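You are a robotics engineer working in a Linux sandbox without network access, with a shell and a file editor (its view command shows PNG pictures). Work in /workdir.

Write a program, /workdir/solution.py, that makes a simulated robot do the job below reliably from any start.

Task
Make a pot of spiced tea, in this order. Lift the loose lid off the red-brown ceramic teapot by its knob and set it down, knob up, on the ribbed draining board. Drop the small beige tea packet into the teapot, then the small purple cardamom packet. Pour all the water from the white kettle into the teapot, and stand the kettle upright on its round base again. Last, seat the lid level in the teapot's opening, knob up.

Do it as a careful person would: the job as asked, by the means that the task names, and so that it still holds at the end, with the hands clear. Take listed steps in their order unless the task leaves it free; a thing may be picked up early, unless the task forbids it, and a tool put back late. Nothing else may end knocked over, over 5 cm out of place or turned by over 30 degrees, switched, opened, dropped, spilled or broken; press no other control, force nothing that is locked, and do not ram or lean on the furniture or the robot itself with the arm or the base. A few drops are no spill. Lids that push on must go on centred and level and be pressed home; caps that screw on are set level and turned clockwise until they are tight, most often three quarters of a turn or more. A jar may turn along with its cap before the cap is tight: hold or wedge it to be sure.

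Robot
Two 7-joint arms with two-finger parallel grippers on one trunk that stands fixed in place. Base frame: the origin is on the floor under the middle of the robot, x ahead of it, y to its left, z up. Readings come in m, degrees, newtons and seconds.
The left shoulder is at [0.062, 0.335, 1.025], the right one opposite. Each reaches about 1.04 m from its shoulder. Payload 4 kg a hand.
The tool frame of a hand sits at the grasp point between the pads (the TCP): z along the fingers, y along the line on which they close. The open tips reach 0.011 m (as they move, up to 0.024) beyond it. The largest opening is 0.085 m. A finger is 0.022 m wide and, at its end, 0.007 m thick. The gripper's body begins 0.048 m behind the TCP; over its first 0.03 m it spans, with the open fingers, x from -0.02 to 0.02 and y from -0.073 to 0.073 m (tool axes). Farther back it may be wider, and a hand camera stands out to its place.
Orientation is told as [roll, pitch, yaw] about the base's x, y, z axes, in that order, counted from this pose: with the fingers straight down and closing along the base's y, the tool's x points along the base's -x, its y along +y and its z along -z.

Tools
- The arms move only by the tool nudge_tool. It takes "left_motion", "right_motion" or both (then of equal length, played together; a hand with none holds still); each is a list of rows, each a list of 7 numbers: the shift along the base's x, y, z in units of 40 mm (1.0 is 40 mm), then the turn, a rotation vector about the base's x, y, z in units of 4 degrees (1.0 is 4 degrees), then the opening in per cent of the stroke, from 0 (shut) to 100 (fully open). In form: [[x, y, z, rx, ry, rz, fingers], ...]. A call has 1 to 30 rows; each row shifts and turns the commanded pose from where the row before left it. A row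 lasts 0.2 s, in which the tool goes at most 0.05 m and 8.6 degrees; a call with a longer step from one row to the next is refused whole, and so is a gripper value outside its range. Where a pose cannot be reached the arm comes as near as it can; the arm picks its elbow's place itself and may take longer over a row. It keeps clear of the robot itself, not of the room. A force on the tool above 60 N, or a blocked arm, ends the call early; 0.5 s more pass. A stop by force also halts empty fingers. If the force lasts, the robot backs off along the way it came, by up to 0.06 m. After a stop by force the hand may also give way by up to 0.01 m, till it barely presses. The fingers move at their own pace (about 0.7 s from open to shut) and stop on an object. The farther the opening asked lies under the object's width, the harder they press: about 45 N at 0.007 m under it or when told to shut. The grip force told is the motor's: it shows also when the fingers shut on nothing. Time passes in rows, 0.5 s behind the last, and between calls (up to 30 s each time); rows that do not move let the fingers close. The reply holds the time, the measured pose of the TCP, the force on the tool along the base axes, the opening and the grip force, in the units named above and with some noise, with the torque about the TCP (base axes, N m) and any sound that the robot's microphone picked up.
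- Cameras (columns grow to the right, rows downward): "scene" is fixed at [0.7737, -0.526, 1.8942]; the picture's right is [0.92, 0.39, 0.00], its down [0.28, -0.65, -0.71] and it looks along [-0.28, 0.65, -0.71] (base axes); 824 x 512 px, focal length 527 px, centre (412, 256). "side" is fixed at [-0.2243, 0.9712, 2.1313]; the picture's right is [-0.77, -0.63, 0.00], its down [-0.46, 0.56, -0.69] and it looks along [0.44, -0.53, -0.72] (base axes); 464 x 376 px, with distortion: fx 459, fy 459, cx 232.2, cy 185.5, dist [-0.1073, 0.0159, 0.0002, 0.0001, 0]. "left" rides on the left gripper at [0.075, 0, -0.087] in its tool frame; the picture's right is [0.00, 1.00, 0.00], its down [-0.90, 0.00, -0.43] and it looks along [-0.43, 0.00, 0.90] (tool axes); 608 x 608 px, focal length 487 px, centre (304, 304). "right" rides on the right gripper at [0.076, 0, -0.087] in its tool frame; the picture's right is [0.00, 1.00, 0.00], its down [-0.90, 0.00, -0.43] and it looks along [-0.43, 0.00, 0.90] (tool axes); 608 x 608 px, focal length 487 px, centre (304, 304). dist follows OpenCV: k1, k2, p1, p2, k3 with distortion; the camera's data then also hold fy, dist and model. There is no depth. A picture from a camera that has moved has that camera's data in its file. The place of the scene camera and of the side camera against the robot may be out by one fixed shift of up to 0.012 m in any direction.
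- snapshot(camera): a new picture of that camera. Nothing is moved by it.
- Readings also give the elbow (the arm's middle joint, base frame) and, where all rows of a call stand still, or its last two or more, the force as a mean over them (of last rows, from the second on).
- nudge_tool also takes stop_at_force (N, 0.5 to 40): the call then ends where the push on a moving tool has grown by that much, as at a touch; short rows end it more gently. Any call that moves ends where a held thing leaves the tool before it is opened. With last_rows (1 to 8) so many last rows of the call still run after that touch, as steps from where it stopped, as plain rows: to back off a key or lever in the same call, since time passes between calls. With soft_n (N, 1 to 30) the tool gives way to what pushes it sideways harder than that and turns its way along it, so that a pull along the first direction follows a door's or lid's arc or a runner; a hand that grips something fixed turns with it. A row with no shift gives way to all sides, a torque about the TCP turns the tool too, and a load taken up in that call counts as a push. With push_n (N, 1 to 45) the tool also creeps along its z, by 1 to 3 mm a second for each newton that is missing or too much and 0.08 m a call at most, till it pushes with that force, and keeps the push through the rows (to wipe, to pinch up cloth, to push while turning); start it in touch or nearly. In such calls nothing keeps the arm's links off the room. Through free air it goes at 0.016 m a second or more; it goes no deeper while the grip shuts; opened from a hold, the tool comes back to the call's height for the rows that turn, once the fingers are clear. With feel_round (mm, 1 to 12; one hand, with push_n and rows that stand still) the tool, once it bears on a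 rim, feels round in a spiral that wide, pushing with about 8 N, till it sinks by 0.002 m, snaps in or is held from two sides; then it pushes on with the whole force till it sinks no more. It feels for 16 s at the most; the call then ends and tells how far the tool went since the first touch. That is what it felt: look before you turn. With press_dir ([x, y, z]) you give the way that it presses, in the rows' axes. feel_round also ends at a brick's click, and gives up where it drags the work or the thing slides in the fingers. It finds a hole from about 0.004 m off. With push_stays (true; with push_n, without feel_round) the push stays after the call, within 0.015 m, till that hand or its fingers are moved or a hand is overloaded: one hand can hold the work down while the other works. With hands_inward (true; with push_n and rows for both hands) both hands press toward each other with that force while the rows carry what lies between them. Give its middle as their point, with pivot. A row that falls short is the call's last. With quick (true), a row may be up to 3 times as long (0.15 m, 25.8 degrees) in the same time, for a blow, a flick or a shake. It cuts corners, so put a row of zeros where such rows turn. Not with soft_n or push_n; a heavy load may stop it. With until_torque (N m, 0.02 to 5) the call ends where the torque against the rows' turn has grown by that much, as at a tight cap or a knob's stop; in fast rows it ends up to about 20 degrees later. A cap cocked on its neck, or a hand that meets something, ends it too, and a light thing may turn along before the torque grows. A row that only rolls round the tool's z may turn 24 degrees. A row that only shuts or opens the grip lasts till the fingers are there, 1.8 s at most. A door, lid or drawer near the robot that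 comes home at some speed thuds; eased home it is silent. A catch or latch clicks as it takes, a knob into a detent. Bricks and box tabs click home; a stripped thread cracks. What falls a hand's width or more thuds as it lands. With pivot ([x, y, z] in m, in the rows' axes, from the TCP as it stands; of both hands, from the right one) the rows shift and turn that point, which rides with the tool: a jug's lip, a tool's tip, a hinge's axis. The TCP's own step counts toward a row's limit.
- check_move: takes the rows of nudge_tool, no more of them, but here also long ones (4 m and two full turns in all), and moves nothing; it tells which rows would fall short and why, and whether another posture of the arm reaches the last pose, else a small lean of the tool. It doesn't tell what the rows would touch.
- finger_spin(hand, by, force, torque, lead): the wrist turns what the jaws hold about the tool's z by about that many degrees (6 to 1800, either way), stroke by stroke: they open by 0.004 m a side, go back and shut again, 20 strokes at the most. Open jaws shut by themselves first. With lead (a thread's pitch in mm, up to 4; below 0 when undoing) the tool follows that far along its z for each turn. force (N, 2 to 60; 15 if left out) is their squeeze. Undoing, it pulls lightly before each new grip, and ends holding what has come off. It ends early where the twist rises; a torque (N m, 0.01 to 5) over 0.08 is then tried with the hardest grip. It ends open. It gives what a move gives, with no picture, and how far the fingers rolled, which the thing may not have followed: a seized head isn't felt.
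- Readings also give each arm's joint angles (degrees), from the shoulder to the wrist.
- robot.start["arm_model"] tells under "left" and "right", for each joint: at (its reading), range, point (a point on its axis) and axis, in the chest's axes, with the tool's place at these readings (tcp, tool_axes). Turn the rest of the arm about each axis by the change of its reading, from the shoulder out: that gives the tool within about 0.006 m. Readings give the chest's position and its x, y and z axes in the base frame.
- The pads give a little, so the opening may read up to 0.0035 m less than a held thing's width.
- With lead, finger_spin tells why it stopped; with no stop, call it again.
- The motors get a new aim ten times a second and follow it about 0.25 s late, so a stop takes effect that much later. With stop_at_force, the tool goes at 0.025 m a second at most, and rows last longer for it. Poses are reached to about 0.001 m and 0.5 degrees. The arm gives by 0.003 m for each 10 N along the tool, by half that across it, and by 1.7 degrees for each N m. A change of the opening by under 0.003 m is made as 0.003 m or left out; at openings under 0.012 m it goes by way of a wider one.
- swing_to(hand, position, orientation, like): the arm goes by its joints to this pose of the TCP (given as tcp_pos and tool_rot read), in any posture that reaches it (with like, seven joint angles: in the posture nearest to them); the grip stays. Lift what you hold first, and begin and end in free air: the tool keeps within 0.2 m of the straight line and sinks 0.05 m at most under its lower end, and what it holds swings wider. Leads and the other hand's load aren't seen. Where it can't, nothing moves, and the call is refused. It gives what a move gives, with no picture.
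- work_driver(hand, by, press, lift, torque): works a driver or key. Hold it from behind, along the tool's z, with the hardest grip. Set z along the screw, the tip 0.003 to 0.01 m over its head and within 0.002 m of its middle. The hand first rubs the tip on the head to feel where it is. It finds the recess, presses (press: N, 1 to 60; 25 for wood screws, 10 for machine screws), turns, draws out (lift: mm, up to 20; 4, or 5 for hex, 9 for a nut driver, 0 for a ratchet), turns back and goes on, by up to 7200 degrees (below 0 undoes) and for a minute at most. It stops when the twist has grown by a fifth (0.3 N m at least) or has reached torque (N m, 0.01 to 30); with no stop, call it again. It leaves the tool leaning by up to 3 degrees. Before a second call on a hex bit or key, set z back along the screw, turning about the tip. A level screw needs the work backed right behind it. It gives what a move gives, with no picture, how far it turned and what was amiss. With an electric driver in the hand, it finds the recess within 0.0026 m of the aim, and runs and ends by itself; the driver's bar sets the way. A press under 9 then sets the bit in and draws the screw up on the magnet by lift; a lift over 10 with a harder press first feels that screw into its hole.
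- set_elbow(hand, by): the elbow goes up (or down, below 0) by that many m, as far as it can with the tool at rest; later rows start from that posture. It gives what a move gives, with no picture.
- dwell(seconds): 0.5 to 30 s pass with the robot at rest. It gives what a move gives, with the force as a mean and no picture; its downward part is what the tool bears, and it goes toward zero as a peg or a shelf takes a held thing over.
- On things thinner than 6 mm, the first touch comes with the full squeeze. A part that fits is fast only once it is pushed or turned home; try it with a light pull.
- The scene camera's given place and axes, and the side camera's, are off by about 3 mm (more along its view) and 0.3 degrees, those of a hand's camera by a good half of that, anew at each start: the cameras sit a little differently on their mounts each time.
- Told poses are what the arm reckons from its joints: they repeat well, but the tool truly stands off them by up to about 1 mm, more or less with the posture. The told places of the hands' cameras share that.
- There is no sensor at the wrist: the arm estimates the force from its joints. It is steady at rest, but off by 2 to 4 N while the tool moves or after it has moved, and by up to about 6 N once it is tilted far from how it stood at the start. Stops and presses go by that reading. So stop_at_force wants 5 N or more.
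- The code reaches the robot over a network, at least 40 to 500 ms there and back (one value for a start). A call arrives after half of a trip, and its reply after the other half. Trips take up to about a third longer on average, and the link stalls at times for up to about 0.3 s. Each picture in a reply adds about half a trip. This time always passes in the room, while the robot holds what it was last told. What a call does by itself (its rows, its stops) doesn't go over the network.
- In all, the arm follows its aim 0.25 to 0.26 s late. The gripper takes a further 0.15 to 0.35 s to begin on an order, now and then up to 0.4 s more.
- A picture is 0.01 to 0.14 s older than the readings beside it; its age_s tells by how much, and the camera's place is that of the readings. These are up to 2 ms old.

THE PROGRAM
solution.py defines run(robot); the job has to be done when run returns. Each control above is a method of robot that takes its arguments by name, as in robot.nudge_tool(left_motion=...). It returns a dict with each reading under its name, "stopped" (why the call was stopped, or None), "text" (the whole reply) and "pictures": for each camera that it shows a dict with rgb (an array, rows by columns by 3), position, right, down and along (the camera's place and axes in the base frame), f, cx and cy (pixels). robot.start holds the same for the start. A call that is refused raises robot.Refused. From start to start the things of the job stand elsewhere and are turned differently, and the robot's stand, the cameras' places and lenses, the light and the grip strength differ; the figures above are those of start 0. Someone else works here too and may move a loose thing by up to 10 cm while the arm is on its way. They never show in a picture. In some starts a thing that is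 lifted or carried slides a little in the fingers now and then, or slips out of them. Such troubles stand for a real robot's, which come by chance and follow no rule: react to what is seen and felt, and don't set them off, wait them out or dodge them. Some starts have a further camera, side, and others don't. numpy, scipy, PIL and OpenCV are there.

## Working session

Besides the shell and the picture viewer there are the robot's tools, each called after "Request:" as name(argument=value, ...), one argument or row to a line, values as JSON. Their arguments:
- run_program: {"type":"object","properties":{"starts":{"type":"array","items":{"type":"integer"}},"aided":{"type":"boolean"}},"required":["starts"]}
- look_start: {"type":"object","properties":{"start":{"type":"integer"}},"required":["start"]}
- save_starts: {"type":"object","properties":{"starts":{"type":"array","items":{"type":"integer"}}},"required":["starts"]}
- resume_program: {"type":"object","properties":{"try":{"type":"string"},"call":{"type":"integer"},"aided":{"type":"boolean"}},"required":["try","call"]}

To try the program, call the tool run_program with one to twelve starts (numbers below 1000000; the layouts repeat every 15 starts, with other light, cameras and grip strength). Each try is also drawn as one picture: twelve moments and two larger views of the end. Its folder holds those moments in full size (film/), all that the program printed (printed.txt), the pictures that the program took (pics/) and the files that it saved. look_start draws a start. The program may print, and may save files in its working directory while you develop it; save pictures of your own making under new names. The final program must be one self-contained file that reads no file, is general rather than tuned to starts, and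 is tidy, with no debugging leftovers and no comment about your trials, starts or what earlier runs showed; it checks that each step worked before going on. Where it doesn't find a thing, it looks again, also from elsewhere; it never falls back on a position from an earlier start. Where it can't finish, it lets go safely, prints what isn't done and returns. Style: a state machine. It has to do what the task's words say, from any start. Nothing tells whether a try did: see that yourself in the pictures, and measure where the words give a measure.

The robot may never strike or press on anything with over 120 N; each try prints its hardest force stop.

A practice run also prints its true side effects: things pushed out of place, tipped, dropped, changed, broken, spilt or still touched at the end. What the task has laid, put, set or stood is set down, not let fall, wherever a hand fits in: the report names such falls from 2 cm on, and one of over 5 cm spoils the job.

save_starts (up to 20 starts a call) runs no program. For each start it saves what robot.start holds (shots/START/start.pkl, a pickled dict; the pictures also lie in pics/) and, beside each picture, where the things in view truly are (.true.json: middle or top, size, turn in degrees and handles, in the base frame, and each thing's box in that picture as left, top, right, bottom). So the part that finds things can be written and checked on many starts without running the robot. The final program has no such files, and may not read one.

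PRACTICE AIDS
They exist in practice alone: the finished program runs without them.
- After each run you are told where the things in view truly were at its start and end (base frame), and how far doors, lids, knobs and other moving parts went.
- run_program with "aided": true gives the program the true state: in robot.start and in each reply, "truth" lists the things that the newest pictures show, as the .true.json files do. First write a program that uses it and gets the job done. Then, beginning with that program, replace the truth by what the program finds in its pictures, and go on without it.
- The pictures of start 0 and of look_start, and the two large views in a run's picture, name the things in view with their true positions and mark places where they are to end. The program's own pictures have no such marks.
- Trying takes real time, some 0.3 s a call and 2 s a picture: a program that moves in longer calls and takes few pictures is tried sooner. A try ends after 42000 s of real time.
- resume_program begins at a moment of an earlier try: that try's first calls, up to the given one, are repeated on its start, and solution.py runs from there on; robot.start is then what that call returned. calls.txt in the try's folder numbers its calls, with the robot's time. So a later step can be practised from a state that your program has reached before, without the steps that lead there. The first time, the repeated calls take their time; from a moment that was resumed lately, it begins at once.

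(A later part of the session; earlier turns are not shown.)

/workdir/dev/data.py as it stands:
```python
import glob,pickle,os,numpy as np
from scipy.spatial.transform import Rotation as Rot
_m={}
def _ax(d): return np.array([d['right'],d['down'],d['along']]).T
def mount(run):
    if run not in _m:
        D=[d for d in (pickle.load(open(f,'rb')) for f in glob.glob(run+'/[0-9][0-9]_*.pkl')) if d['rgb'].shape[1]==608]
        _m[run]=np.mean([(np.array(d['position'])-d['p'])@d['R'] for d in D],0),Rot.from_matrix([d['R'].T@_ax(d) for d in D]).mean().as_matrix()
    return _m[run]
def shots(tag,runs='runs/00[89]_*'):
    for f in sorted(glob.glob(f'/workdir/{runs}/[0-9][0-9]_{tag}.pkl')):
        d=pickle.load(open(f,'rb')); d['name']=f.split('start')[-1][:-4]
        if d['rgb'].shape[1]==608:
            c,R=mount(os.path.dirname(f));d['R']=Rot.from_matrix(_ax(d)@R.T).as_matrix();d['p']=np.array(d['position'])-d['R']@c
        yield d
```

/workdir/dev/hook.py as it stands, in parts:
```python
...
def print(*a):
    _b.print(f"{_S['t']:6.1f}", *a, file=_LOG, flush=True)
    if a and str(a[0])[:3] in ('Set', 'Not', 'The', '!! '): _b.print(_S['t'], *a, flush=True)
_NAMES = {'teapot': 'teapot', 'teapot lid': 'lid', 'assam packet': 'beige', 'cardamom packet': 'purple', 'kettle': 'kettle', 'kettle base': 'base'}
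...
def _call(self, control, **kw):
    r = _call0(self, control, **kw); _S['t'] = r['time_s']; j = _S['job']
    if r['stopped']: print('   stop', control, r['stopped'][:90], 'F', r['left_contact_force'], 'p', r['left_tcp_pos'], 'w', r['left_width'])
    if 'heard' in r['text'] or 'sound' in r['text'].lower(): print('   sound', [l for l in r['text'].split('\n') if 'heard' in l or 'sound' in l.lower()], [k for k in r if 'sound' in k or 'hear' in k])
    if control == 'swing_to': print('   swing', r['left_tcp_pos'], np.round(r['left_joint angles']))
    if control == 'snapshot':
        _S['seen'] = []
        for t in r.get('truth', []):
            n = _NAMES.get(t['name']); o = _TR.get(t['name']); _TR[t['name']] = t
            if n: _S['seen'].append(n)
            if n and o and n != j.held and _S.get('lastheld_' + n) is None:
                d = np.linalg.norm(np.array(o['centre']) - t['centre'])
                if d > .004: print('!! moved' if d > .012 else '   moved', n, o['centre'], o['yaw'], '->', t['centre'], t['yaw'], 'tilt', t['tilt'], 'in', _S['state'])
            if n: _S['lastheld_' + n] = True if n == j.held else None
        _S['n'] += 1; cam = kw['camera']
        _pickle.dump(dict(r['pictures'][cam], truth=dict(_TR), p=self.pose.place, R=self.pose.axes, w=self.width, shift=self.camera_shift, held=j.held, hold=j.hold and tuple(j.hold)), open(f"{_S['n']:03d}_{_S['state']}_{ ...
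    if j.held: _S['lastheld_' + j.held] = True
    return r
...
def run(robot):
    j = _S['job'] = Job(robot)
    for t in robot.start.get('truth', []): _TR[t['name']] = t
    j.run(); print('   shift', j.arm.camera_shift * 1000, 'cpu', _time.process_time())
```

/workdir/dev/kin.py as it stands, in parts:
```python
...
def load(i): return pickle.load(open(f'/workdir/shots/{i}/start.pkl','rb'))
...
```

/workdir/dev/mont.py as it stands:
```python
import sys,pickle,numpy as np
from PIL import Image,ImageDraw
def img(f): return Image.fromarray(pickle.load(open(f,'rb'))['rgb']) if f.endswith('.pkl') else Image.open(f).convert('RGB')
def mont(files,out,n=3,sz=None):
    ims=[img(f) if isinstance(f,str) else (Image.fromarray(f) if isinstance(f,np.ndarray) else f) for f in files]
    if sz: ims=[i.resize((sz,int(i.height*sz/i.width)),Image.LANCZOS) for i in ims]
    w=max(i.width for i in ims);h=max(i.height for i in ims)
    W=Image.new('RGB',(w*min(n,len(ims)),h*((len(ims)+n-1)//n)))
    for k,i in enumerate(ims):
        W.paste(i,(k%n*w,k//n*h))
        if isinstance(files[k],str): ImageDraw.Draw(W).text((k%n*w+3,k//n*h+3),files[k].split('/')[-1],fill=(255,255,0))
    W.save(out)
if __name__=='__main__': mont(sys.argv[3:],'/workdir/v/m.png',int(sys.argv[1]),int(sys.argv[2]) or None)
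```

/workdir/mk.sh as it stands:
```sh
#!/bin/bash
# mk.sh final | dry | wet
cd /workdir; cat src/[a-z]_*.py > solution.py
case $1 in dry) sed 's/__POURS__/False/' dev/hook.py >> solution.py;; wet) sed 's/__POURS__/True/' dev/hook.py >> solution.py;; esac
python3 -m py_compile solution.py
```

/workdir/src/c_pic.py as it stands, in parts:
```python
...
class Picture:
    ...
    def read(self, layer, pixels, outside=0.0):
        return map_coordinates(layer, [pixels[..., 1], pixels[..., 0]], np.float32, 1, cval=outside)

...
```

```bash
cd /workdir && cat src/f_find.py; ./mk.sh dry; nproc; free -g
```

```text
# ---------------------------------------------------------------------------- finding them


def upright(place, azimuth=0.0):
    return Pose(np.asarray(place, float), turn(0, 0, azimuth))


def level_in_view(picture, z):
    return upright(picture.on_level(picture.centre, z))


def best_fit(fits, support, seen):
    """The best of the fits, if it is good enough."""
    good = [fit for fit in fits if fit.support >= support and fit.seen >= seen]
    return max(good, key=lambda fit: fit.support * fit.seen ** 0.5, default=None)


def red_discs(picture, z, radius, step=0.003):
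    """The likeliest places for a red round thing of this size at this height."""
    signed = np.where(picture.mask("red"), 1.0, -1.0 * (picture.layers["light"] > -1.3)) * picture.clear
    view, places = picture.flat_view(signed, level_in_view(picture, z), 0.5, step)
    ticks = np.arange(-round(1.45 * radius / step), round(1.45 * radius / step) + 1) * step / radius
    distance = np.hypot(*np.meshgrid(ticks, ticks))
    inside, around = distance < 1.0, (distance > 1.0) & (distance < 1.45)
    score = cv2.filter2D(view, -1, inside / inside.sum() - around / around.sum())
    found = []
    while len(found) < 3 and score.max() > 0.45:
        found.append(places[np.unravel_index(score.argmax(), score.shape)])
        score[apart(places, found[-1]) < radius] = 0.0
    return found


def spout_axis(picture, place):
    """Azimuth of the teapot's spout, or of its handle, or None if neither shows."""
    body = picture.stencil(place + POT_BODY.points, 1)
    signed = (2.0 * picture.mask("red") - 1.0) * picture.clear * ~body
    azimuths = np.arange(0.0, 360.0, 3.0)
    arms = np.vstack([POT_SPOUT, POT_HANDLE])
    scores = np.array([picture.read(signed, picture.pixels(upright(place, a).point(arms))).sum() for a in azimuths])
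    scores = scores + np.roll(scores, 1) + np.roll(scores, -1)
    return azimuths[scores.argmax()] if scores.max() > 6 else None


def find_pot(picture, expected=None):
    """The teapot's pose, or None."""
    guesses = [at_height(place, COUNTER) for place in red_discs(picture, COUNTER + 0.06, 0.07)]
    guesses += [] if expected is None else [expected.place]
    slack = (0.02, 0.02, 0.001, 0, 0, 0)
    fit = best_fit([fit_outline([picture], [POT_BODY], upright(guess), slack) for guess in guesses], 0.45, 0.3)
    if fit is None:
        return None
    if pot_is_open(picture, fit.pose):
        fit = fit_outline([picture], [POT_BODY, POT_MOUTH], fit.pose, slack, (6, 4, 3))
    place = at_height(fit.pose.place, COUNTER)
    azimuth = spout_axis(picture, place)
    if azimuth is None:
        return Pose(place, np.eye(3) if expected is None else expected.axes)
    return upright(place, azimuth)


def pot_is_open(picture, pot):
    """Whether the inside of the rim looks darker than the shoulder around it."""
    shades = []
    for points in (ring(0.033, RIM), ring(0.050, RIM - 0.010)):
        pixels = picture.pixels(pot.point(points))
        pixels = pixels[picture.shows(pixels)]
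        if len(pixels) < 8:
            return False
        shades.append(np.median(picture.read(picture.layers["light"], pixels)))
    return shades[0] < shades[1] - 0.4


def find_lid(picture):
    """The pose of the lid lying on the board or the counter, or None."""
    fits = [fit_outline([picture], [LID_DISC], upright(at_height(place, BOARD)), (0.02, 0.02, 0.006, 0, 0, 0))
            for place in red_discs(picture, BOARD + 0.012, 0.043)]
    fit = best_fit(fits, 0.65, 0.45)
    return fit and fit.pose


def lid_seat(pot):
    return upright(pot.point([0, 0, RIM - LID_FLANGE]))


def find_lid_on_pot(picture, pot):
    """The pose of the lid in the teapot's opening, or None."""
    if pot_is_open(picture, pot):
        return None
    fit = fit_outline([picture], [LID_RIM, LID_KNOB], lid_seat(pot), (0.003, 0.003, 0.001, 1, 1, 0), (10, 6, 4, 3))
    return fit.pose if fit.support > 0.5 else None


def find_packet(picture, colour):
    """The pose of a packet lying on the board or the counter, or None."""
    middle = BOARD + PACKET_THICKNESS / 2
    view, places = picture.flat_view(picture.mask(colour), level_in_view(picture, middle), 0.4, 0.001)
    over_label = cv2.getStructuringElement(cv2.MORPH_ELLIPSE, (25, 25))
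    patches = cv2.morphologyEx((view > 0.5).astype(np.uint8), cv2.MORPH_CLOSE, over_label)
    fits = []
    for contour in cv2.findContours(patches, cv2.RETR_EXTERNAL, cv2.CHAIN_APPROX_NONE)[0]:
        corners = places[contour[:, 0, 1], contour[:, 0, 0], :2].astype(np.float32)
        centre, sides, azimuth = cv2.minAreaRect(corners)
        if 0.035 < min(sides) and max(sides) < 0.085:
            guesses = [upright(at_height(centre, middle), azimuth + quarter) for quarter in (0, 90)]
            fits += [fit_outline([picture], [Solid(PACKET, colour)], guess, (0.01, 0.01, 0.004, 0, 0, 15))
                     for guess in guesses]
    fit = best_fit(fits, 0.5, 0.6)
    return fit and fit.pose


def packet_in_pot(picture, pot, colour):
    inside = picture.stencil(pot.point(ring(0.034, RIM)))
    return picture.mask(colour + " in the pot", 7)[inside].sum() > 0.03 * inside.sum()


def find_ribs(picture, step=0.002):
    """The ribbed area's corners, or None: ribs are stripes of one direction and pitch."""
    plane = level_in_view(picture, BOARD)
    plain = picture.clear * ~(picture.masks["red"] | picture.masks["purple"]) * (picture.layers["light"] > -1.0)
    shade, places = picture.flat_view(picture.layers["light"], plane, 0.32, step)
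    known = picture.flat_view(plain, plane, 0.32, step)[0]
    ripple = known * (shade - blurred(shade * known, 4) / (blurred(known, 4) + 1e-3))
    ripple = np.clip(ripple, -0.15, 0.15)
    rates = np.stack(np.meshgrid(*[np.fft.fftfreq(len(ripple), step)] * 2, indexing="ij"), axis=-1)
    likely = np.abs(np.linalg.norm(rates, axis=-1) - 1 / RIB_PITCH) < 0.25 / RIB_PITCH
    rate = rates.reshape(-1, 2)[(np.abs(np.fft.fft2(ripple)) * likely).argmax()]
    phase = 2 * np.pi * places[..., :2] @ rate
    strength = np.hypot(*(blurred(ripple * wave(phase), 0.7 * RIB_PITCH / step) for wave in (np.cos, np.sin)))
    ribbed = (strength > max(0.45 * np.percentile(strength, 96), 0.01)).astype(np.uint8)
    ribbed = cv2.morphologyEx(ribbed, cv2.MORPH_OPEN, np.ones((25, 25), np.uint8))
    contours = cv2.findContours(ribbed, cv2.RETR_EXTERNAL, cv2.CHAIN_APPROX_SIMPLE)[0]
    if not contours:
        return None
    cells = max(contours, key=cv2.contourArea)[:, 0]
    corners = cv2.convexHull(places[cells[:, 1], cells[:, 0], :2].astype(np.float32))
    return corners if cv2.contourArea(corners) > 0.03 else None


def blurred(layer, cells):
    return cv2.GaussianBlur(layer.astype(np.float32), (0, 0), cells)


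def depth_within(corners, point):
    """How far a point lies inside an outline, seen from above; negative outside."""
    return cv2.pointPolygonTest(corners, (float(point[0]), float(point[1])), True)


def search_kettle(picture):
    """The likeliest poses of a kettle on its base: where its outline meets the most edges."""
    smooth = blurred(picture.layers["light"], 1.5)
    slope = np.stack(np.gradient(smooth)[::-1], axis=-1)
    normals = np.array([heading(a)[:2] for a in np.arange(0, 360, 22.5)])
    falls = np.array([cv2.dilate(np.clip(-slope @ n - 0.7 * np.abs(slope @ (n[::-1] * (1, -1))), 0, 0.04),
                                 np.ones((7, 7))) * picture.clear for n in normals])
    falls = np.pad(falls, ((0, 0), (1, 1), (1, 1)))
    shifts = box(*[np.arange(-0.03, 0.031, 0.0075)] * 2, [0.0])
    middle = at_height(picture.on_level(picture.centre, KETTLE_SEAT + 0.09), KETTLE_SEAT)
    found = []
    for place in middle + box(*[np.arange(-3, 4) * 0.0675] * 2, [0.0]):
        for azimuth in range(0, 360, 12):
            pose, score = upright(place, azimuth), 0.0
            for part in KETTLE:
                points, _, outward = outline_in(picture, part, pose)
                ways = (outward[::2] @ normals.T).argmax(axis=1)
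                pixels = picture.pixels(pose.point(points[::2]) + shifts[:, None]).round().astype(int)
                columns, rows = (np.clip(pixels, -1, picture.size) + 1).transpose(2, 0, 1)
                fall, rise = falls[ways, rows, columns], falls[ways - 8, rows, columns]
                score = score + (rise if part.layer == "dark" else np.maximum(fall, rise)).sum(axis=1)
            found.append((score.max(), pose.shifted(shifts[score.argmax()])))
    return [pose for _, pose in sorted(found, key=lambda entry: -entry[0])[:4]]


def find_kettle(pictures, guesses, lean=0.0):
    """The pose of the kettle standing on its base, leaning by `lean` at most, or None."""
    slack = (0.015, 0.015, 0.0015 + 0.001 * lean, lean, lean, 8)
    fit = best_fit([fit_outline(pictures, KETTLE, guess, slack) for guess in guesses], 0.55, 0.25)
    return fit and fit.pose


def find_base(picture, kettle):
    """Where the kettle stands when it is in the middle of the base under it, or None."""
    for part in (KETTLE_BODY, KETTLE_SWITCH):
        picture.hide(kettle.point(part.points), 2)
    guess = upright(at_height(kettle.place, KETTLE_SEAT), azimuth_of(kettle.axes[:, 0]))
    fit = fit_outline([picture], [KETTLE_BASE], guess, (0.02, 0.02, 0.001, 0, 0, 0))
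    return fit.pose if fit.support > 0.7 and fit.seen > 0.3 else None


def measure_held(picture, parts, guess, pivot, slack):
    """Fits a held thing that may have slid along and turned about the grip at `pivot`."""
    about = Pose(guess.local(pivot), np.eye(3))
    parts = [part._replace(points=about.local(part.points)) for part in parts]
    fit = fit_outline([picture], parts, guess.then(about), slack, (40, 28, 18, 12, 8, 5, 3))
    return fit._replace(pose=fit.pose.then(about.inverse()))


2
               total        used        free      shared  buff/cache   available
Mem:               3           0           3           0           0           3
Swap:              0           0           0
```

Request:
run_program(
  starts=[28,29,30,31,32,33],
  aided=true,
)

```text
start 28: the program crashed; ended at 8 s after 3 calls; force stops 0; side effects: none; picture: runs/012_start28/film.png
truly, at the start (base frame, m): teapot lid middle [0.35, 0.426, 1.039], turned -96.0 degrees; draining board top [0.5, 0.085, 0.918], turned 0.0 degrees; assam packet middle [0.41, 0.086, 0.925], turned 25.0 degrees; teapot middle [0.35, 0.43, 0.969], turned -96.0 degrees; cardamom packet middle [0.484, 0.202, 0.925], turned 171.0 degrees; kettle middle [0.69, 0.623, 1.024], turned -60.0 degrees; tap spout middle [0.636, -0.211, 1.179], turned to 0.0 degrees (shut 0.0, open 72.0); cold tap middle [0.713, -0.285, 0.966], turned to 0.0 degrees (shut 0.0, open 80.0); hot tap middle [0.713, -0.155, 0.966], turned to 0.0 degrees (shut 0.0, open 80.0); sink plug middle [0.68, -0.11, 0.933], turned 0.0 degrees
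truly, at the end (base frame, m): teapot lid middle [0.35, 0.426, 1.039], turned -96.0 degrees; draining board top [0.5, 0.085, 0.918], turned 0.0 degrees; assam packet middle [0.41, 0.086, 0.925], turned 25.0 degrees; teapot middle [0.35, 0.43, 0.969], turned -96.0 degrees; cardamom packet middle [0.484, 0.202, 0.925], turned 171.0 degrees; kettle middle [0.69, 0.623, 1.024], turned -60.0 degrees; tap spout middle [0.636, -0.211, 1.179], turned to 0.0 degrees (shut 0.0, open 72.0); cold tap middle [0.713, -0.285, 0.966], turned to 0.0 degrees (shut 0.0, open 80.0); hot tap middle [0.713, -0.155, 0.966], turned to 0.0 degrees (shut 0.0, open 80.0); sink plug middle [0.68, -0.11, 0.933], turned 0.0 degrees; toaster plug middle [0.821, 0.221, 1.2], turned -90.0 degrees
truly, parts that move: tap spout turns from 0 (shut) to 72 (open) degrees: 0 at the start, 0 to 0 on the way, 0 at the end; cold tap turns from 0 (shut) to 80 (open) degrees: 0 at the start, 0 to 0 on the way, 0 at the end; hot tap turns from 0 (shut) to 80 (open) degrees: 0 at the start, 0 to 0 on the way, 0 at the end
Traceback (most recent call last):
  File "solution.py", line 1273, in run
    j.run(); print('   shift', j.arm.camera_shift * 1000, 'cpu', _time.process_time())
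    ~~~~~^^
  File "solution.py", line 813, in run
    state = getattr(self, state.name.lower())()
  File "solution.py", line 1264, in g
    _S['state'] = st.name.lower(); print(st.name); return f(self)
                                                          ~^^^^^^
  File "solution.py", line 993, in survey
    calibrated = calibrated or self.arm.calibrate()
                               ~~~~~~~~~~~~~~~~~~^^
  File "solution.py", line 702, in calibrate
    picture = self.look()
  File "solution.py", line 692, in look
    data = self._call("snapshot", camera=camera)["pictures"][camera]
           ~~~~~~~~~~^^^^^^^^^^^^^^^^^^^^^^^^^^^
  File "solution.py", line 1222, in _call
    r = _call0(self, control, **kw); _S['t'] = r['time_s']; j = _S['job']
  File "solution.py", line 631, in _call
    return self._note(getattr(self.robot, control)(**arguments))
           ~~~~~~~~~~^^^^^^^^^^^^^^^^^^^^^^^^^^^^^^^^^^^^^^^^^^^
  File "solution.py", line 623, in _note
    axes = Rotation.from_euler("xyz", reply["left_tool_rot"], degrees=True).as_matrix() @ FINGERS_DOWN
                                      ~~~~~^^^^^^^^^^^^^^^^^
KeyError: 'left_tool_rot'

start 29: the program crashed; ended at 7 s after 3 calls; force stops 0; side effects: none; picture: runs/012_start29/film.png
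truly, at the start (base frame, m): teapot lid middle [0.388, 0.471, 1.039], turned -111.0 degrees; draining board top [0.55, 0.085, 0.918], turned 0.0 degrees; assam packet middle [0.653, 0.169, 0.925], turned 74.0 degrees; teapot middle [0.389, 0.474, 0.969], turned -111.0 degrees; cardamom packet middle [0.423, 0.042, 0.925], turned 121.0 degrees; kettle middle [0.74, 0.623, 1.024], turned -60.0 degrees; tap spout middle [0.686, -0.211, 1.179], turned to 0.0 degrees (shut 0.0, open 72.0); gas hob front left knob middle [0.284, 0.665, 0.93], turned to 0.0 degrees (shut 0.0, open 160.0); cold tap middle [0.763, -0.285, 0.966], turned to 0.0 degrees (shut 0.0, open 80.0)
truly, at the end (base frame, m): teapot lid middle [0.388, 0.471, 1.039], turned -111.0 degrees; draining board top [0.55, 0.085, 0.918], turned 0.0 degrees; assam packet middle [0.653, 0.169, 0.925], turned 74.0 degrees; teapot middle [0.389, 0.474, 0.969], turned -111.0 degrees; cardamom packet middle [0.423, 0.042, 0.925], turned 121.0 degrees; kettle middle [0.74, 0.623, 1.024], turned -60.0 degrees; tap spout middle [0.686, -0.211, 1.179], turned to 0.0 degrees (shut 0.0, open 72.0); cold tap middle [0.763, -0.285, 0.966], turned to 0.0 degrees (shut 0.0, open 80.0)
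truly, parts that move: tap spout turns from 0 (shut) to 72 (open) degrees: 0 at the start, 0 to 0 on the way, 0 at the end; gas hob front left knob turns from 0 (shut) to 160 (open) degrees: 0 at the start, 0 to 0 on the way, 0 at the end; cold tap turns from 0 (shut) to 80 (open) degrees: 0 at the start, 0 to 0 on the way, 0 at the end
Traceback (most recent call last):
  File "solution.py", line 1273, in run
    j.run(); print('   shift', j.arm.camera_shift * 1000, 'cpu', _time.process_time())
    ~~~~~^^
  File "solution.py", line 813, in run
    state = getattr(self, state.name.lower())()
  File "solution.py", line 1264, in g
    _S['state'] = st.name.lower(); print(st.name); return f(self)
                                                          ~^^^^^^
  File "solution.py", line 993, in survey
    calibrated = calibrated or self.arm.calibrate()
                               ~~~~~~~~~~~~~~~~~~^^
  File "solution.py", line 702, in calibrate
    picture = self.look()
  File "solution.py", line 692, in look
    data = self._call("snapshot", camera=camera)["pictures"][camera]
           ~~~~~~~~~~^^^^^^^^^^^^^^^^^^^^^^^^^^^
  File "solution.py", line 1222, in _call
    r = _call0(self, control, **kw); _S['t'] = r['time_s']; j = _S['job']
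  File "solution.py", line 631, in _call
    return self._note(getattr(self.robot, control)(**arguments))
           ~~~~~~~~~~^^^^^^^^^^^^^^^^^^^^^^^^^^^^^^^^^^^^^^^^^^^
  File "solution.py", line 623, in _note
    axes = Rotation.from_euler("xyz", reply["left_tool_rot"], degrees=True).as_matrix() @ FINGERS_DOWN
                                      ~~~~~^^^^^^^^^^^^^^^^^
KeyError: 'left_tool_rot'

start 30: the program crashed; ended at 8 s after 3 calls; force stops 0; side effects: none; picture: runs/012_start30/film.png
truly, at the start (base frame, m): teapot lid middle [0.396, 0.494, 1.039], turned 90.0 degrees; draining board top [0.5, 0.085, 0.918], turned 0.0 degrees; assam packet middle [0.426, 0.003, 0.925], turned 58.0 degrees; teapot middle [0.396, 0.49, 0.969], turned 90.0 degrees; cardamom packet middle [0.372, 0.168, 0.925], turned -114.0 degrees; kettle middle [0.69, 0.623, 1.024], turned -60.0 degrees; tap spout middle [0.636, -0.211, 1.179], turned to 0.0 degrees (shut 0.0, open 72.0); cold tap middle [0.713, -0.285, 0.966], turned to 0.0 degrees (shut 0.0, open 80.0); hot tap middle [0.713, -0.155, 0.966], turned to 0.0 degrees (shut 0.0, open 80.0); sink plug middle [0.68, -0.11, 0.933], turned 0.0 degrees
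truly, at the end (base frame, m): teapot lid middle [0.396, 0.494, 1.039], turned 90.0 degrees; draining board top [0.5, 0.085, 0.918], turned 0.0 degrees; assam packet middle [0.426, 0.003, 0.925], turned 58.0 degrees; teapot middle [0.396, 0.49, 0.969], turned 90.0 degrees; cardamom packet middle [0.372, 0.168, 0.925], turned -114.0 degrees; kettle middle [0.69, 0.623, 1.024], turned -60.0 degrees; tap spout middle [0.636, -0.211, 1.179], turned to 0.0 degrees (shut 0.0, open 72.0); cold tap middle [0.713, -0.285, 0.966], turned to 0.0 degrees (shut 0.0, open 80.0); hot tap middle [0.713, -0.155, 0.966], turned to 0.0 degrees (shut 0.0, open 80.0); sink plug middle [0.68, -0.11, 0.933], turned 0.0 degrees; toaster plug middle [0.821, 0.221, 1.2], turned -90.0 degrees
truly, parts that move: tap spout turns from 0 (shut) to 72 (open) degrees: 0 at the start, 0 to 0 on the way, 0 at the end; cold tap turns from 0 (shut) to 80 (open) degrees: 0 at the start, 0 to 0 on the way, 0 at the end; hot tap turns from 0 (shut) to 80 (open) degrees: 0 at the start, 0 to 0 on the way, 0 at the end
Traceback (most recent call last):
  File "solution.py", line 1273, in run
    j.run(); print('   shift', j.arm.camera_shift * 1000, 'cpu', _time.process_time())
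    ~~~~~^^
  File "solution.py", line 813, in run
    state = getattr(self, state.name.lower())()
  File "solution.py", line 1264, in g
    _S['state'] = st.name.lower(); print(st.name); return f(self)
                                                          ~^^^^^^
  File "solution.py", line 993, in survey
    calibrated = calibrated or self.arm.calibrate()
                               ~~~~~~~~~~~~~~~~~~^^
  File "solution.py", line 702, in calibrate
    picture = self.look()
  File "solution.py", line 692, in look
    data = self._call("snapshot", camera=camera)["pictures"][camera]
           ~~~~~~~~~~^^^^^^^^^^^^^^^^^^^^^^^^^^^
  File "solution.py", line 1222, in _call
    r = _call0(self, control, **kw); _S['t'] = r['time_s']; j = _S['job']
  File "solution.py", line 631, in _call
    return self._note(getattr(self.robot, control)(**arguments))
           ~~~~~~~~~~^^^^^^^^^^^^^^^^^^^^^^^^^^^^^^^^^^^^^^^^^^^
  File "solution.py", line 623, in _note
    axes = Rotation.from_euler("xyz", reply["left_tool_rot"], degrees=True).as_matrix() @ FINGERS_DOWN
                                      ~~~~~^^^^^^^^^^^^^^^^^
KeyError: 'left_tool_rot'

start 31: the program crashed; ended at 8 s after 3 calls; force stops 0; side effects: none; picture: runs/012_start31/film.png
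truly, at the start (base frame, m): teapot lid middle [0.463, 0.46, 1.039], turned -37.0 degrees; draining board top [0.6, 0.135, 0.918], turned 0.0 degrees; assam packet middle [0.711, 0.218, 0.925], turned 161.0 degrees; teapot middle [0.46, 0.462, 0.969], turned -37.0 degrees; cardamom packet middle [0.612, 0.12, 0.925], turned -77.0 degrees; kettle middle [0.79, 0.673, 1.024], turned -60.0 degrees; tap spout middle [0.736, -0.161, 1.179], turned to 0.0 degrees (shut 0.0, open 72.0)
truly, at the end (base frame, m): teapot lid middle [0.463, 0.46, 1.039], turned -37.0 degrees; draining board top [0.6, 0.135, 0.918], turned 0.0 degrees; assam packet middle [0.711, 0.218, 0.925], turned 161.0 degrees; teapot middle [0.46, 0.462, 0.969], turned -37.0 degrees; cardamom packet middle [0.612, 0.12, 0.925], turned -77.0 degrees; kettle middle [0.79, 0.673, 1.024], turned -60.0 degrees; tap spout middle [0.736, -0.161, 1.179], turned to 0.0 degrees (shut 0.0, open 72.0)
truly, parts that move: tap spout turns from 0 (shut) to 72 (open) degrees: 0 at the start, 0 to 0 on the way, 0 at the end
Traceback (most recent call last):
  File "solution.py", line 1273, in run
    j.run(); print('   shift', j.arm.camera_shift * 1000, 'cpu', _time.process_time())
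    ~~~~~^^
  File "solution.py", line 813, in run
    state = getattr(self, state.name.lower())()
  File "solution.py", line 1264, in g
    _S['state'] = st.name.lower(); print(st.name); return f(self)
                                                          ~^^^^^^
  File "solution.py", line 993, in survey
    calibrated = calibrated or self.arm.calibrate()
                               ~~~~~~~~~~~~~~~~~~^^
  File "solution.py", line 702, in calibrate
    picture = self.look()
  File "solution.py", line 692, in look
    data = self._call("snapshot", camera=camera)["pictures"][camera]
           ~~~~~~~~~~^^^^^^^^^^^^^^^^^^^^^^^^^^^
  File "solution.py", line 1222, in _call
    r = _call0(self, control, **kw); _S['t'] = r['time_s']; j = _S['job']
  File "solution.py", line 631, in _call
    return self._note(getattr(self.robot, control)(**arguments))
           ~~~~~~~~~~^^^^^^^^^^^^^^^^^^^^^^^^^^^^^^^^^^^^^^^^^^^
  File "solution.py", line 623, in _note
    axes = Rotation.from_euler("xyz", reply["left_tool_rot"], degrees=True).as_matrix() @ FINGERS_DOWN
                                      ~~~~~^^^^^^^^^^^^^^^^^
KeyError: 'left_tool_rot'

start 32: the program crashed; ended at 14 s after 3 calls; force stops 0; side effects: none; picture: runs/012_start32/film.png
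truly, at the start (base frame, m): teapot lid middle [0.464, 0.401, 1.039], turned -3.0 degrees; draining board top [0.6, 0.035, 0.918], turned 0.0 degrees; assam packet middle [0.729, -0.063, 0.925], turned -123.0 degrees; teapot middle [0.46, 0.401, 0.969], turned -3.0 degrees; cardamom packet middle [0.439, -0.074, 0.925], turned 157.0 degrees; kettle middle [0.79, 0.573, 1.024], turned -60.0 degrees; tap spout middle [0.736, -0.261, 1.179], turned to 0.0 degrees (shut 0.0, open 72.0)
truly, at the end (base frame, m): teapot lid middle [0.464, 0.401, 1.039], turned -3.0 degrees; draining board top [0.6, 0.035, 0.918], turned 0.0 degrees; assam packet middle [0.729, -0.063, 0.925], turned -123.0 degrees; teapot middle [0.46, 0.401, 0.969], turned -3.0 degrees; cardamom packet middle [0.439, -0.074, 0.925], turned 157.0 degrees; kettle middle [0.79, 0.573, 1.024], turned -60.0 degrees; tap spout middle [0.736, -0.261, 1.179], turned to 0.0 degrees (shut 0.0, open 72.0)
truly, parts that move: tap spout turns from 0 (shut) to 72 (open) degrees: 0 at the start, 0 to 0 on the way, 0 at the end
Traceback (most recent call last):
  File "solution.py", line 1273, in run
    j.run(); print('   shift', j.arm.camera_shift * 1000, 'cpu', _time.process_time())
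    ~~~~~^^
  File "solution.py", line 813, in run
    state = getattr(self, state.name.lower())()
  File "solution.py", line 1264, in g
    _S['state'] = st.name.lower(); print(st.name); return f(self)
                                                          ~^^^^^^
  File "solution.py", line 993, in survey
    calibrated = calibrated or self.arm.calibrate()
                               ~~~~~~~~~~~~~~~~~~^^
  File "solution.py", line 702, in calibrate
    picture = self.look()
  File "solution.py", line 692, in look
    data = self._call("snapshot", camera=camera)["pictures"][camera]
           ~~~~~~~~~~^^^^^^^^^^^^^^^^^^^^^^^^^^^
  File "solution.py", line 1222, in _call
    r = _call0(self, control, **kw); _S['t'] = r['time_s']; j = _S['job']
  File "solution.py", line 631, in _call
    return self._note(getattr(self.robot, control)(**arguments))
           ~~~~~~~~~~^^^^^^^^^^^^^^^^^^^^^^^^^^^^^^^^^^^^^^^^^^^
  File "solution.py", line 623, in _note
    axes = Rotation.from_euler("xyz", reply["left_tool_rot"], degrees=True).as_matrix() @ FINGERS_DOWN
                                      ~~~~~^^^^^^^^^^^^^^^^^
KeyError: 'left_tool_rot'

start 33: the program crashed; ended at 13 s after 3 calls; force stops 0; side effects: none; picture: runs/012_start33/film.png
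truly, at the start (base frame, m): teapot lid middle [0.362, 0.419, 1.039], turned -39.0 degrees; draining board top [0.5, 0.085, 0.918], turned 0.0 degrees; assam packet middle [0.614, 0.0, 0.925], turned -42.0 degrees; teapot middle [0.359, 0.421, 0.969], turned -39.0 degrees; cardamom packet middle [0.331, 0.166, 0.925], turned -10.0 degrees; kettle middle [0.69, 0.623, 1.024], turned -60.0 degrees; tap spout middle [0.636, -0.211, 1.179], turned to 0.0 degrees (shut 0.0, open 72.0); cold tap middle [0.713, -0.285, 0.966], turned to 0.0 degrees (shut 0.0, open 80.0); hot tap middle [0.713, -0.155, 0.966], turned to 0.0 degrees (shut 0.0, open 80.0); sink plug middle [0.68, -0.11, 0.933], turned 0.0 degrees
truly, at the end (base frame, m): teapot lid middle [0.362, 0.419, 1.039], turned -39.0 degrees; draining board top [0.5, 0.085, 0.918], turned 0.0 degrees; assam packet middle [0.614, 0.0, 0.925], turned -42.0 degrees; teapot middle [0.359, 0.421, 0.969], turned -39.0 degrees; cardamom packet middle [0.331, 0.166, 0.925], turned -10.0 degrees; kettle middle [0.69, 0.623, 1.024], turned -60.0 degrees; tap spout middle [0.636, -0.211, 1.179], turned to 0.0 degrees (shut 0.0, open 72.0); cold tap middle [0.713, -0.285, 0.966], turned to 0.0 degrees (shut 0.0, open 80.0); hot tap middle [0.713, -0.155, 0.966], turned to 0.0 degrees (shut 0.0, open 80.0); sink plug middle [0.68, -0.11, 0.933], turned 0.0 degrees; toaster plug middle [0.821, 0.221, 1.2], turned -90.0 degrees
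truly, parts that move: tap spout turns from 0 (shut) to 72 (open) degrees: 0 at the start, 0 to 0 on the way, 0 at the end; cold tap turns from 0 (shut) to 80 (open) degrees: 0 at the start, 0 to 0 on the way, 0 at the end; hot tap turns from 0 (shut) to 80 (open) degrees: 0 at the start, 0 to 0 on the way, 0 at the end
Traceback (most recent call last):
  File "solution.py", line 1273, in run
    j.run(); print('   shift', j.arm.camera_shift * 1000, 'cpu', _time.process_time())
    ~~~~~^^
  File "solution.py", line 813, in run
    state = getattr(self, state.name.lower())()
  File "solution.py", line 1264, in g
    _S['state'] = st.name.lower(); print(st.name); return f(self)
                                                          ~^^^^^^
  File "solution.py", line 993, in survey
    calibrated = calibrated or self.arm.calibrate()
                               ~~~~~~~~~~~~~~~~~~^^
  File "solution.py", line 702, in calibrate
    picture = self.look()
  File "solution.py", line 692, in look
    data = self._call("snapshot", camera=camera)["pictures"][camera]
           ~~~~~~~~~~^^^^^^^^^^^^^^^^^^^^^^^^^^^
  File "solution.py", line 1222, in _call
    r = _call0(self, control, **kw); _S['t'] = r['time_s']; j = _S['job']
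  File "solution.py", line 631, in _call
    return self._note(getattr(self.robot, control)(**arguments))
           ~~~~~~~~~~^^^^^^^^^^^^^^^^^^^^^^^^^^^^^^^^^^^^^^^^^^^
  File "solution.py", line 623, in _note
    axes = Rotation.from_euler("xyz", reply["left_tool_rot"], degrees=True).as_matrix() @ FINGERS_DOWN
                                      ~~~~~^^^^^^^^^^^^^^^^^
KeyError: 'left_tool_rot'
```

Request:
run_program(
  starts=[28],
  aided=true,
)

```text
start 28: the program crashed; ended at 166 s after 86 calls; force stops 0; side effects: kettle is still touched; picture: runs/013_start28/film.png
truly, at the start (base frame, m): teapot lid middle [0.35, 0.426, 1.039], turned -96.0 degrees; draining board top [0.5, 0.085, 0.918], turned 0.0 degrees; assam packet middle [0.41, 0.086, 0.925], turned 25.0 degrees; teapot middle [0.35, 0.43, 0.969], turned -96.0 degrees; cardamom packet middle [0.484, 0.202, 0.925], turned 171.0 degrees; kettle middle [0.69, 0.623, 1.024], turned -60.0 degrees; tap spout middle [0.636, -0.211, 1.179], turned to 0.0 degrees (shut 0.0, open 72.0); cold tap middle [0.713, -0.285, 0.966], turned to 0.0 degrees (shut 0.0, open 80.0); hot tap middle [0.713, -0.155, 0.966], turned to 0.0 degrees (shut 0.0, open 80.0); sink plug middle [0.68, -0.11, 0.933], turned 0.0 degrees
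truly, at the end (base frame, m): teapot lid middle [0.559, 0.075, 0.938], turned -96.0 degrees; draining board top [0.5, 0.085, 0.918], turned 0.0 degrees; teapot middle [0.35, 0.43, 0.969], turned -96.0 degrees; cardamom packet middle [0.349, 0.442, 0.939], turned 3.0 degrees; kettle middle [0.526, 0.464, 1.201], turned -60.0 degrees; kettle base top [0.674, 0.651, 0.927], turned 0.0 degrees; kettle lid middle [0.512, 0.488, 1.302], turned to -0.0 degrees (shut 0.0, open 82.0); kettle switch middle [0.454, 0.395, 1.124], turned to 0.0 degrees (shut 0.0, open 14.0); toaster lever middle [0.705, 0.339, 1.032], slid to -0.0 (shut 0.0, open 0.068); corner socket third switch middle [0.832, 0.462, 1.241], turned to 20.0 degrees (shut 0.0, open 20.0); kettle plug middle [0.821, 0.289, 1.2], turned -90.0 degrees; drainer socket first switch middle [0.832, 0.289, 1.241], turned to 20.0 degrees (shut 0.0, open 20.0); toaster middle [0.705, 0.367, 0.995], turned 0.0 degrees; tap spout middle [0.636, -0.211, 1.179], turned to 0.0 degrees (shut 0.0, open 72.0); corner socket second switch middle [0.832, 0.53, 1.241], turned to 20.0 degrees (shut 0.0, open 20.0); toaster plug middle [0.821, 0.221, 1.2], turned -90.0 degrees
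truly, parts that move: tap spout turns from 0 (shut) to 72 (open) degrees: 0 at the start, 0 to 0 on the way, 0 at the end; cold tap turns from 0 (shut) to 80 (open) degrees: 0 at the start, 0 to 0 on the way, 0 at the end; hot tap turns from 0 (shut) to 80 (open) degrees: 0 at the start, 0 to 0 on the way, 0 at the end; gas hob front left knob turns from 0 (shut) to 160 (open) degrees: 0 at the start, 0 to 0 on the way, 0 at the end; kettle switch turns from 0 (shut) to 14 (open) degrees: 0 at the start, 0 to 0 on the way, 0 at the end; toaster lever slides from 0 (shut) to 68 (open) mm: -0 at the start, -0 to -0 on the way, -0 at the end; kettle lid turns from 0 (shut) to 82 (open) degrees: -0 at the start, -0 to -0 on the way, -0 at the end; toaster cancel button slides from 0 (shut) to 2 (open) mm: -0 at the start, -0 to -0 on the way, -0 at the end
Traceback (most recent call last):
  File "solution.py", line 1275, in run
    j.run(); print('   shift', j.arm.camera_shift * 1000, 'cpu', _time.process_time())
    ~~~~~^^
  File "solution.py", line 815, in run
    state = getattr(self, state.name.lower())()
  File "solution.py", line 1266, in g
    _S['state'] = st.name.lower(); print(st.name); return f(self)
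                                                          ~^^^^^^
  File "solution.py", line 1119, in pour
    seen = self.pot_from_afar()
  File "solution.py", line 1253, in g
    r = f(self, *a, **k); after(self, r, *a); return r
  File "solution.py", line 897, in pot_from_afar
    picture = self.arm.look(camera)
  File "solution.py", line 694, in look
    data = self._call("snapshot", camera=camera)["pictures"][camera]
           ~~~~~~~~~~^^^^^^^^^^^^^^^^^^^^^^^^^^^
  File "solution.py", line 1234, in _call
    d = np.linalg.norm(np.array(o['centre']) - t['centre'])
                                               ~^^^^^^^^^^
KeyError: 'centre'
```

```bash
cd /workdir; cat runs/013_start28/log.txt | cut -c1-220
```

```text
   0.0 SURVEY
   7.7    swing [0.4037, 0.0797, 1.2599] [ 20.  -2. -37.  81.  31.  79. -57.]
   7.7    #2 see ribs ok
   7.7    #2 see beige [-2.6  1.3  1.7]
   7.7    #2 see purple [-2.1  1.4 -2.1]
  15.1    swing [0.2931, 0.4201, 1.2426] [-54. -27.   2.  99. -27.  87.  52.]
  15.1    #3 see teapot [-1.3 -0.6  0. ]
  15.1    #3 see lid [-1.8 -0.2  0.2]
  15.1 GRASP_LID
  19.6    swing [0.3484, 0.4259, 1.1685] [-20.  -1.  -2.  85.  -0.  96.  19.]
  19.6    #4 see lid [-1.6 -0.4  0.7]
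  21.3    #5 see lid [-1.8 -0.5  0.7]
  26.9    #6 held lid [ 0.1  0.2 49.8] err [-1.9  0.3  0.7] w 0.0197 38.9
  26.9 PARK_LID
  30.9    #7 held lid [ 0.4  0.2 49.8] err [-1.2  0.3  0.4] w 0.0197 39.9
  30.9    #7 see beige NONE
  30.9    #7 see purple [-4.   3.4 -5. ]
  33.0    #8 held lid [ 0.7  0.5 50.3] err [-0.6  0.4  0.5] w 0.0197 39.7
  37.1    lowered True [ 0.5 -0.1 -0.1]
  40.6    #9 see lid [-1.4  0.5  1.4]
  40.6 GRASP_PACKET
  40.6    side 295.49986140640056
  49.2    swing [0.3813, 0.1425, 1.1602] [  4.  -5. -10.  96. -21.  74.  54.]
  50.5    #10 see beige [-1.4  2.8  2.6]
  52.5    #11 see beige [-0.6  2.2  0.7]
  58.5    #12 held beige [ 5.  -0.6 25.9] err [-0.5  2.4 -1. ] w 0.0492 9.8
  58.5 DROP_PACKET
  65.1    swing [0.3478, 0.4558, 1.174] [-15.   0.   8.  83.   0.  97. 114.]
  65.1    #13 held beige [ 5.5 -0.3 24.5] err [0.1 1.3 0.5] w 0.0492 9.2
  65.1    #13 see teapot [0.1 0.6 0. ]
  67.7    #14 held beige [ 4.9 -0.3 21.1] err [-0.  -1.2  3.6] w 0.0492 9.1
  72.1    sound ['heard: thud'] ['heard']
  78.2    swing [0.35, 0.483, 1.1652] [-58.   9. -23.  77.  -9. 103. 123.]
  78.2    #15 see teapot [0.5 1.5 0. ]
  78.2 GRASP_PACKET
  78.2    side 441.25153906591567
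  93.2    swing [0.4709, 0.1454, 1.1597] [  51.   28.   24.   56.   13.  107. -106.]
  94.5    #18 see purple [ 0.1 -1.6 -2.3]
  96.6    #19 see purple [ 0.2 -1.6 -3.4]
 102.8    #20 held purple [ 3.8  0.8 26.6] err [ 0.3 -1.9 -3.7] w 0.0492 8.1
 102.8 DROP_PACKET
 117.0    swing [0.3501, 0.4574, 1.1737] [ -9.   0.  15.  83.  -0.  97. 114.]
 117.0    #21 held purple [ 5.  -0.4 25.7] err [ 0.5  2.3 -2. ] w 0.0492 9.1
 117.0    #21 see teapot [0.1 0.7 0. ]
 119.6    #22 held purple [ 4.1 -0.2 24.9] err [-0.3  2.7  2. ] w 0.0492 9.3
 123.8    sound ['heard: thud'] ['heard']
 130.3    swing [0.3497, 0.4823, 1.1654] [-59.  10. -25.  77.  -8. 103. 122.]
 130.3    #23 see teapot [0.4 1.3 0. ]
 130.3 GRASP_KETTLE
 145.3    swing [0.5254, 0.4587, 1.2322] [ -16.   -6.  -27.  117.   82.   46. -102.]
 145.3    #26 kettle [-2.   0.5 -1.3] [  0.    0.  -60.1] seat [680.6 659.8] true tilt 0
 150.9    swing [0.6569, 0.5035, 1.1604] [ -37.   14.  -37.  108.  100.   30. -109.]
 158.2    #28 hang [-0.  0. -0.] [-0. -0. -0.] w 0.0228 39.2 centre err [-2.8  0.4 -0.6]
 161.7    #29 hang [ 0.5  0.4 -0.1] [-0.1 -0.6 -0. ] w 0.0228 40.0 centre err [-3.1  0.7 -1. ]
 161.7 POUR
 165.2    #30 hang [-0.7  0.1 -0.8] [-0.1 -0.2  0.1] w 0.0228 39.8 centre err [-2.4  0.3 -0.5]
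```

View /workdir/runs/013_start28/film.png

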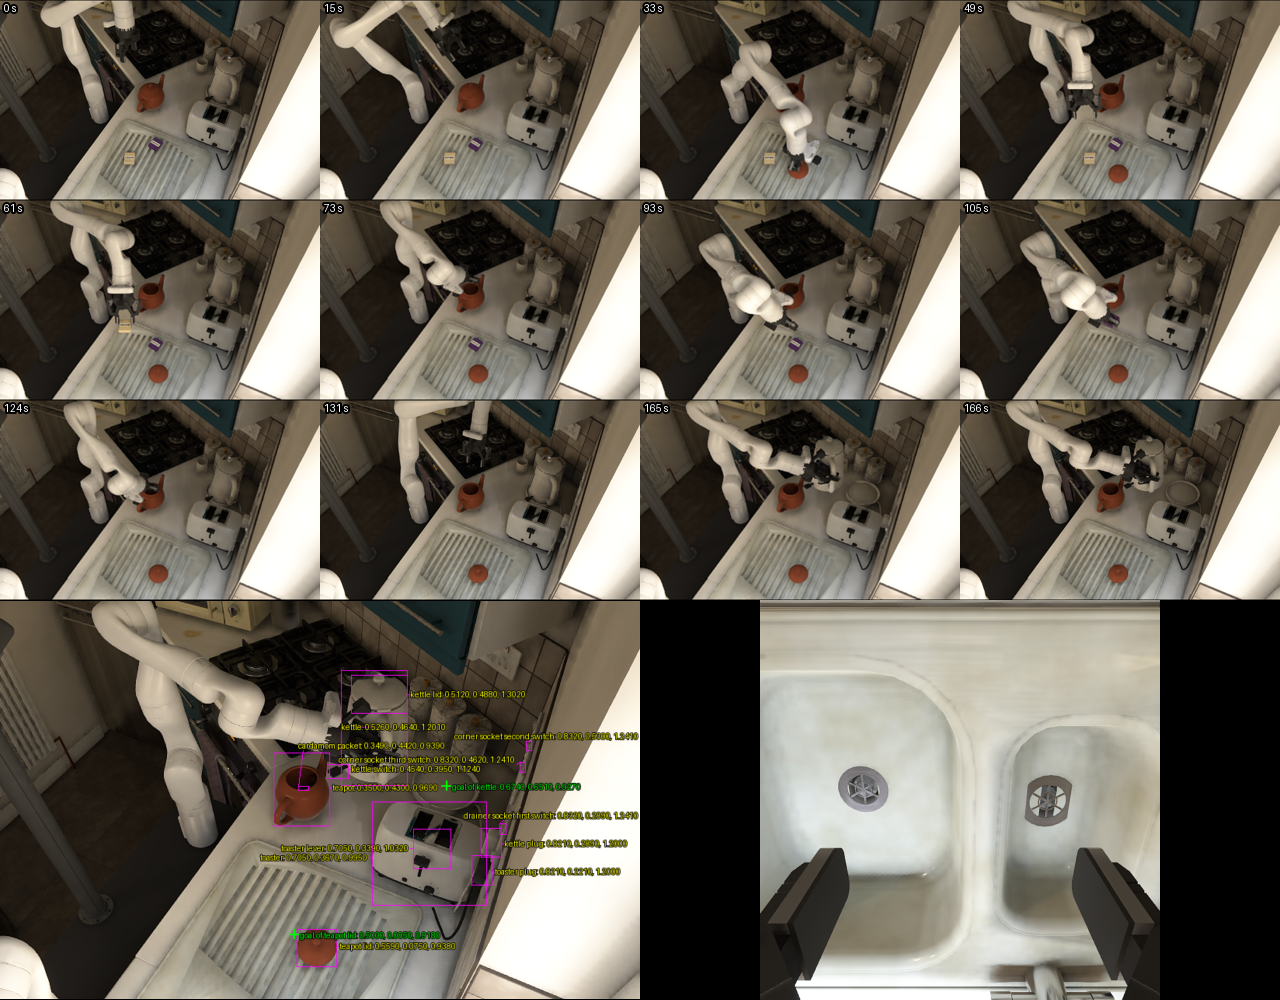

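```bash
cd /workdir && python3 - <<'E'
p='dev/hook.py'; s=open(p).read()
s=s.replace("            n = _NAMES.get(t['name']); o = _TR","            if 'centre' not in t and 'top' in t: t['centre'] = t['top']\n            n = _NAMES.get(t['name']); o = _TR")
s=s.replace("    for t in robot.start.get('truth', []): _TR[t['name']] = t","    for t in robot.start.get('truth', []): _TR[t['name']] = dict({'centre': t.get('top')}, **t)")
open(p,'w').write(s)
E
cat dev/lib.py; ls runs/013_start28; python3 -c "
import pickle
d=pickle.load(open('runs/013_start28/030_pour_left.pkl','rb')); print(d['truth'].get('kettle base'))"
```

```text
import glob,sys,pickle
sys.path.insert(0,'/workdir/dev')
exec(''.join(open(f).read() for f in sorted(glob.glob('/workdir/src/[a-z]_*.py'))))
from data import shots
from mont import mont
np.set_printoptions(precision=1,suppress=True,linewidth=200)
def reach_(w): return .024-.057*(1-np.sqrt(1-(w/.114-.1045)**2))
def pic(d,hand=True):
    p=Picture(d)
    if hand and 'dist' not in d and d['rgb'].shape[1]==608:
        t=Pose(d['p'],d['R']);w=d['w'];r=reach_(w)
        for s in(1,-1):
            p.hide(t.point(np.vstack([box((-.012,.012),(s*w/2,s*(w/2+.009)),(r,r-.04)),])))
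            p.hide(t.point(np.vstack([box((-.019,.019),(s*w/2,s*(w/2+.024)),(r-.04,)),box((-.02,.02),(s*.01,s*.073),(-.05,))])))
    return p
def draw(d,p,parts,pose,im=None,col=(0,255,0)):
    if im is None:
        im=d['rgb'].copy();im[p.clear==0]=im[p.clear==0]//2+np.array([0,0,70],np.uint8)
    for part in parts:
        pts,px,n=outline_in(p,part,pose);g,f=find_edges(p,part,px,n,3)
        for q,gg,ff in zip(px,g,f): cv2.circle(im,tuple(np.clip(q,-99,999).round().astype(int)),1,col if ff and abs(gg)<1.6 else (255,0,255),-1)
    return im
def true_pot(d):
    t=d['truth']['teapot'];return Pose(at_height(np.array(t['centre'])+.0038*heading(t['yaw']),t['foot_top_z'][0]),turn(0,0,t['yaw']+180))
def true_kettle(d):
    t=d['truth']['kettle'];K=turn(0,0,t['yaw']);return Pose(np.array(t['centre'])-K@[.032,0,.098],K)
def true_lid(d):
    t=d['truth']['teapot lid'];return Pose(np.array(t['centre'])-UP*.02,np.eye(3))
def true_packet(d,n):
    t=d['truth'][n];return Pose(np.array(t['centre']),turn(0,0,t['yaw']))
PD=[-.0013,.0016,.0068,.037,.0048,.0107,0]
def pads(w):
    dr,t,T,L,c,X,dy=PD
    r=reach_(w)+dr;w=w+dy;out=[]
    for s in(1,-1):
        face=[(X,L)]+[(X-c+c*np.cos(a),c-c*np.sin(a)) for a in np.radians([0,22,45,68,90])]
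        out.append(Solid(np.array([(sx*x,s*(w/2+y),r-z) for sx in(1,-1) for x,z in face for y in(0,t)]),'dark',60))
        out.append(Solid(box((X,),(s*(w/2+t),s*(w/2+T)),(r-L,r-c/2)),'light',50))
    return out
def calib(d):
    p=Picture(d);t=Pose(d['p'],d['R'])
    f=fit_outline([p],pads(d['w']),t,(.003,.003,.003,0,0,0),(24,16,10,6,4,3))
    return -t.local(f.pose.place),f
_c={}
def cpic(d,hand=True):
    s=d['name'].split('/')[0]
    if s not in _c:
        for e in shots('sboard'): _c[e['name'].split('/')[0]]=calib(e)[0]
    d=dict(d);d['position']=np.array(d['position'])+d['R']@_c[s];return pic(d,hand)
001_survey_left.pkl
002_survey_left.pkl
003_survey_left.pkl
004_grasp_lid_left.pkl
005_grasp_lid_left.pkl
006_grasp_lid_left.pkl
007_park_lid_left.pkl
008_park_lid_left.pkl
009_park_lid_left.pkl
010_grasp_packet_left.pkl
011_grasp_packet_left.pkl
012_grasp_packet_left.pkl
013_drop_packet_left.pkl
014_drop_packet_left.pkl
015_drop_packet_left.pkl
016_drop_packet_scene.pkl
017_drop_packet_side.pkl
018_grasp_packet_left.pkl
019_grasp_packet_left.pkl
020_grasp_packet_left.pkl
021_drop_packet_left.pkl
022_drop_packet_left.pkl
023_drop_packet_left.pkl
024_drop_packet_scene.pkl
025_drop_packet_side.pkl
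026_grasp_kettle_left.pkl
027_grasp_kettle_left.pkl
028_grasp_kettle_left.pkl
029_grasp_kettle_left.pkl
030_pour_left.pkl
calls.txt
film
film.png
log.txt
pics
printed.txt
solution.py
{'name': 'kettle base', 'centre': [0.674, 0.651, 0.921], 'size': [0.179, 0.179, 0.023], 'yaw': -60.0, 'tilt': 0, 'foot_top_z': [0.91, 0.933]}
```

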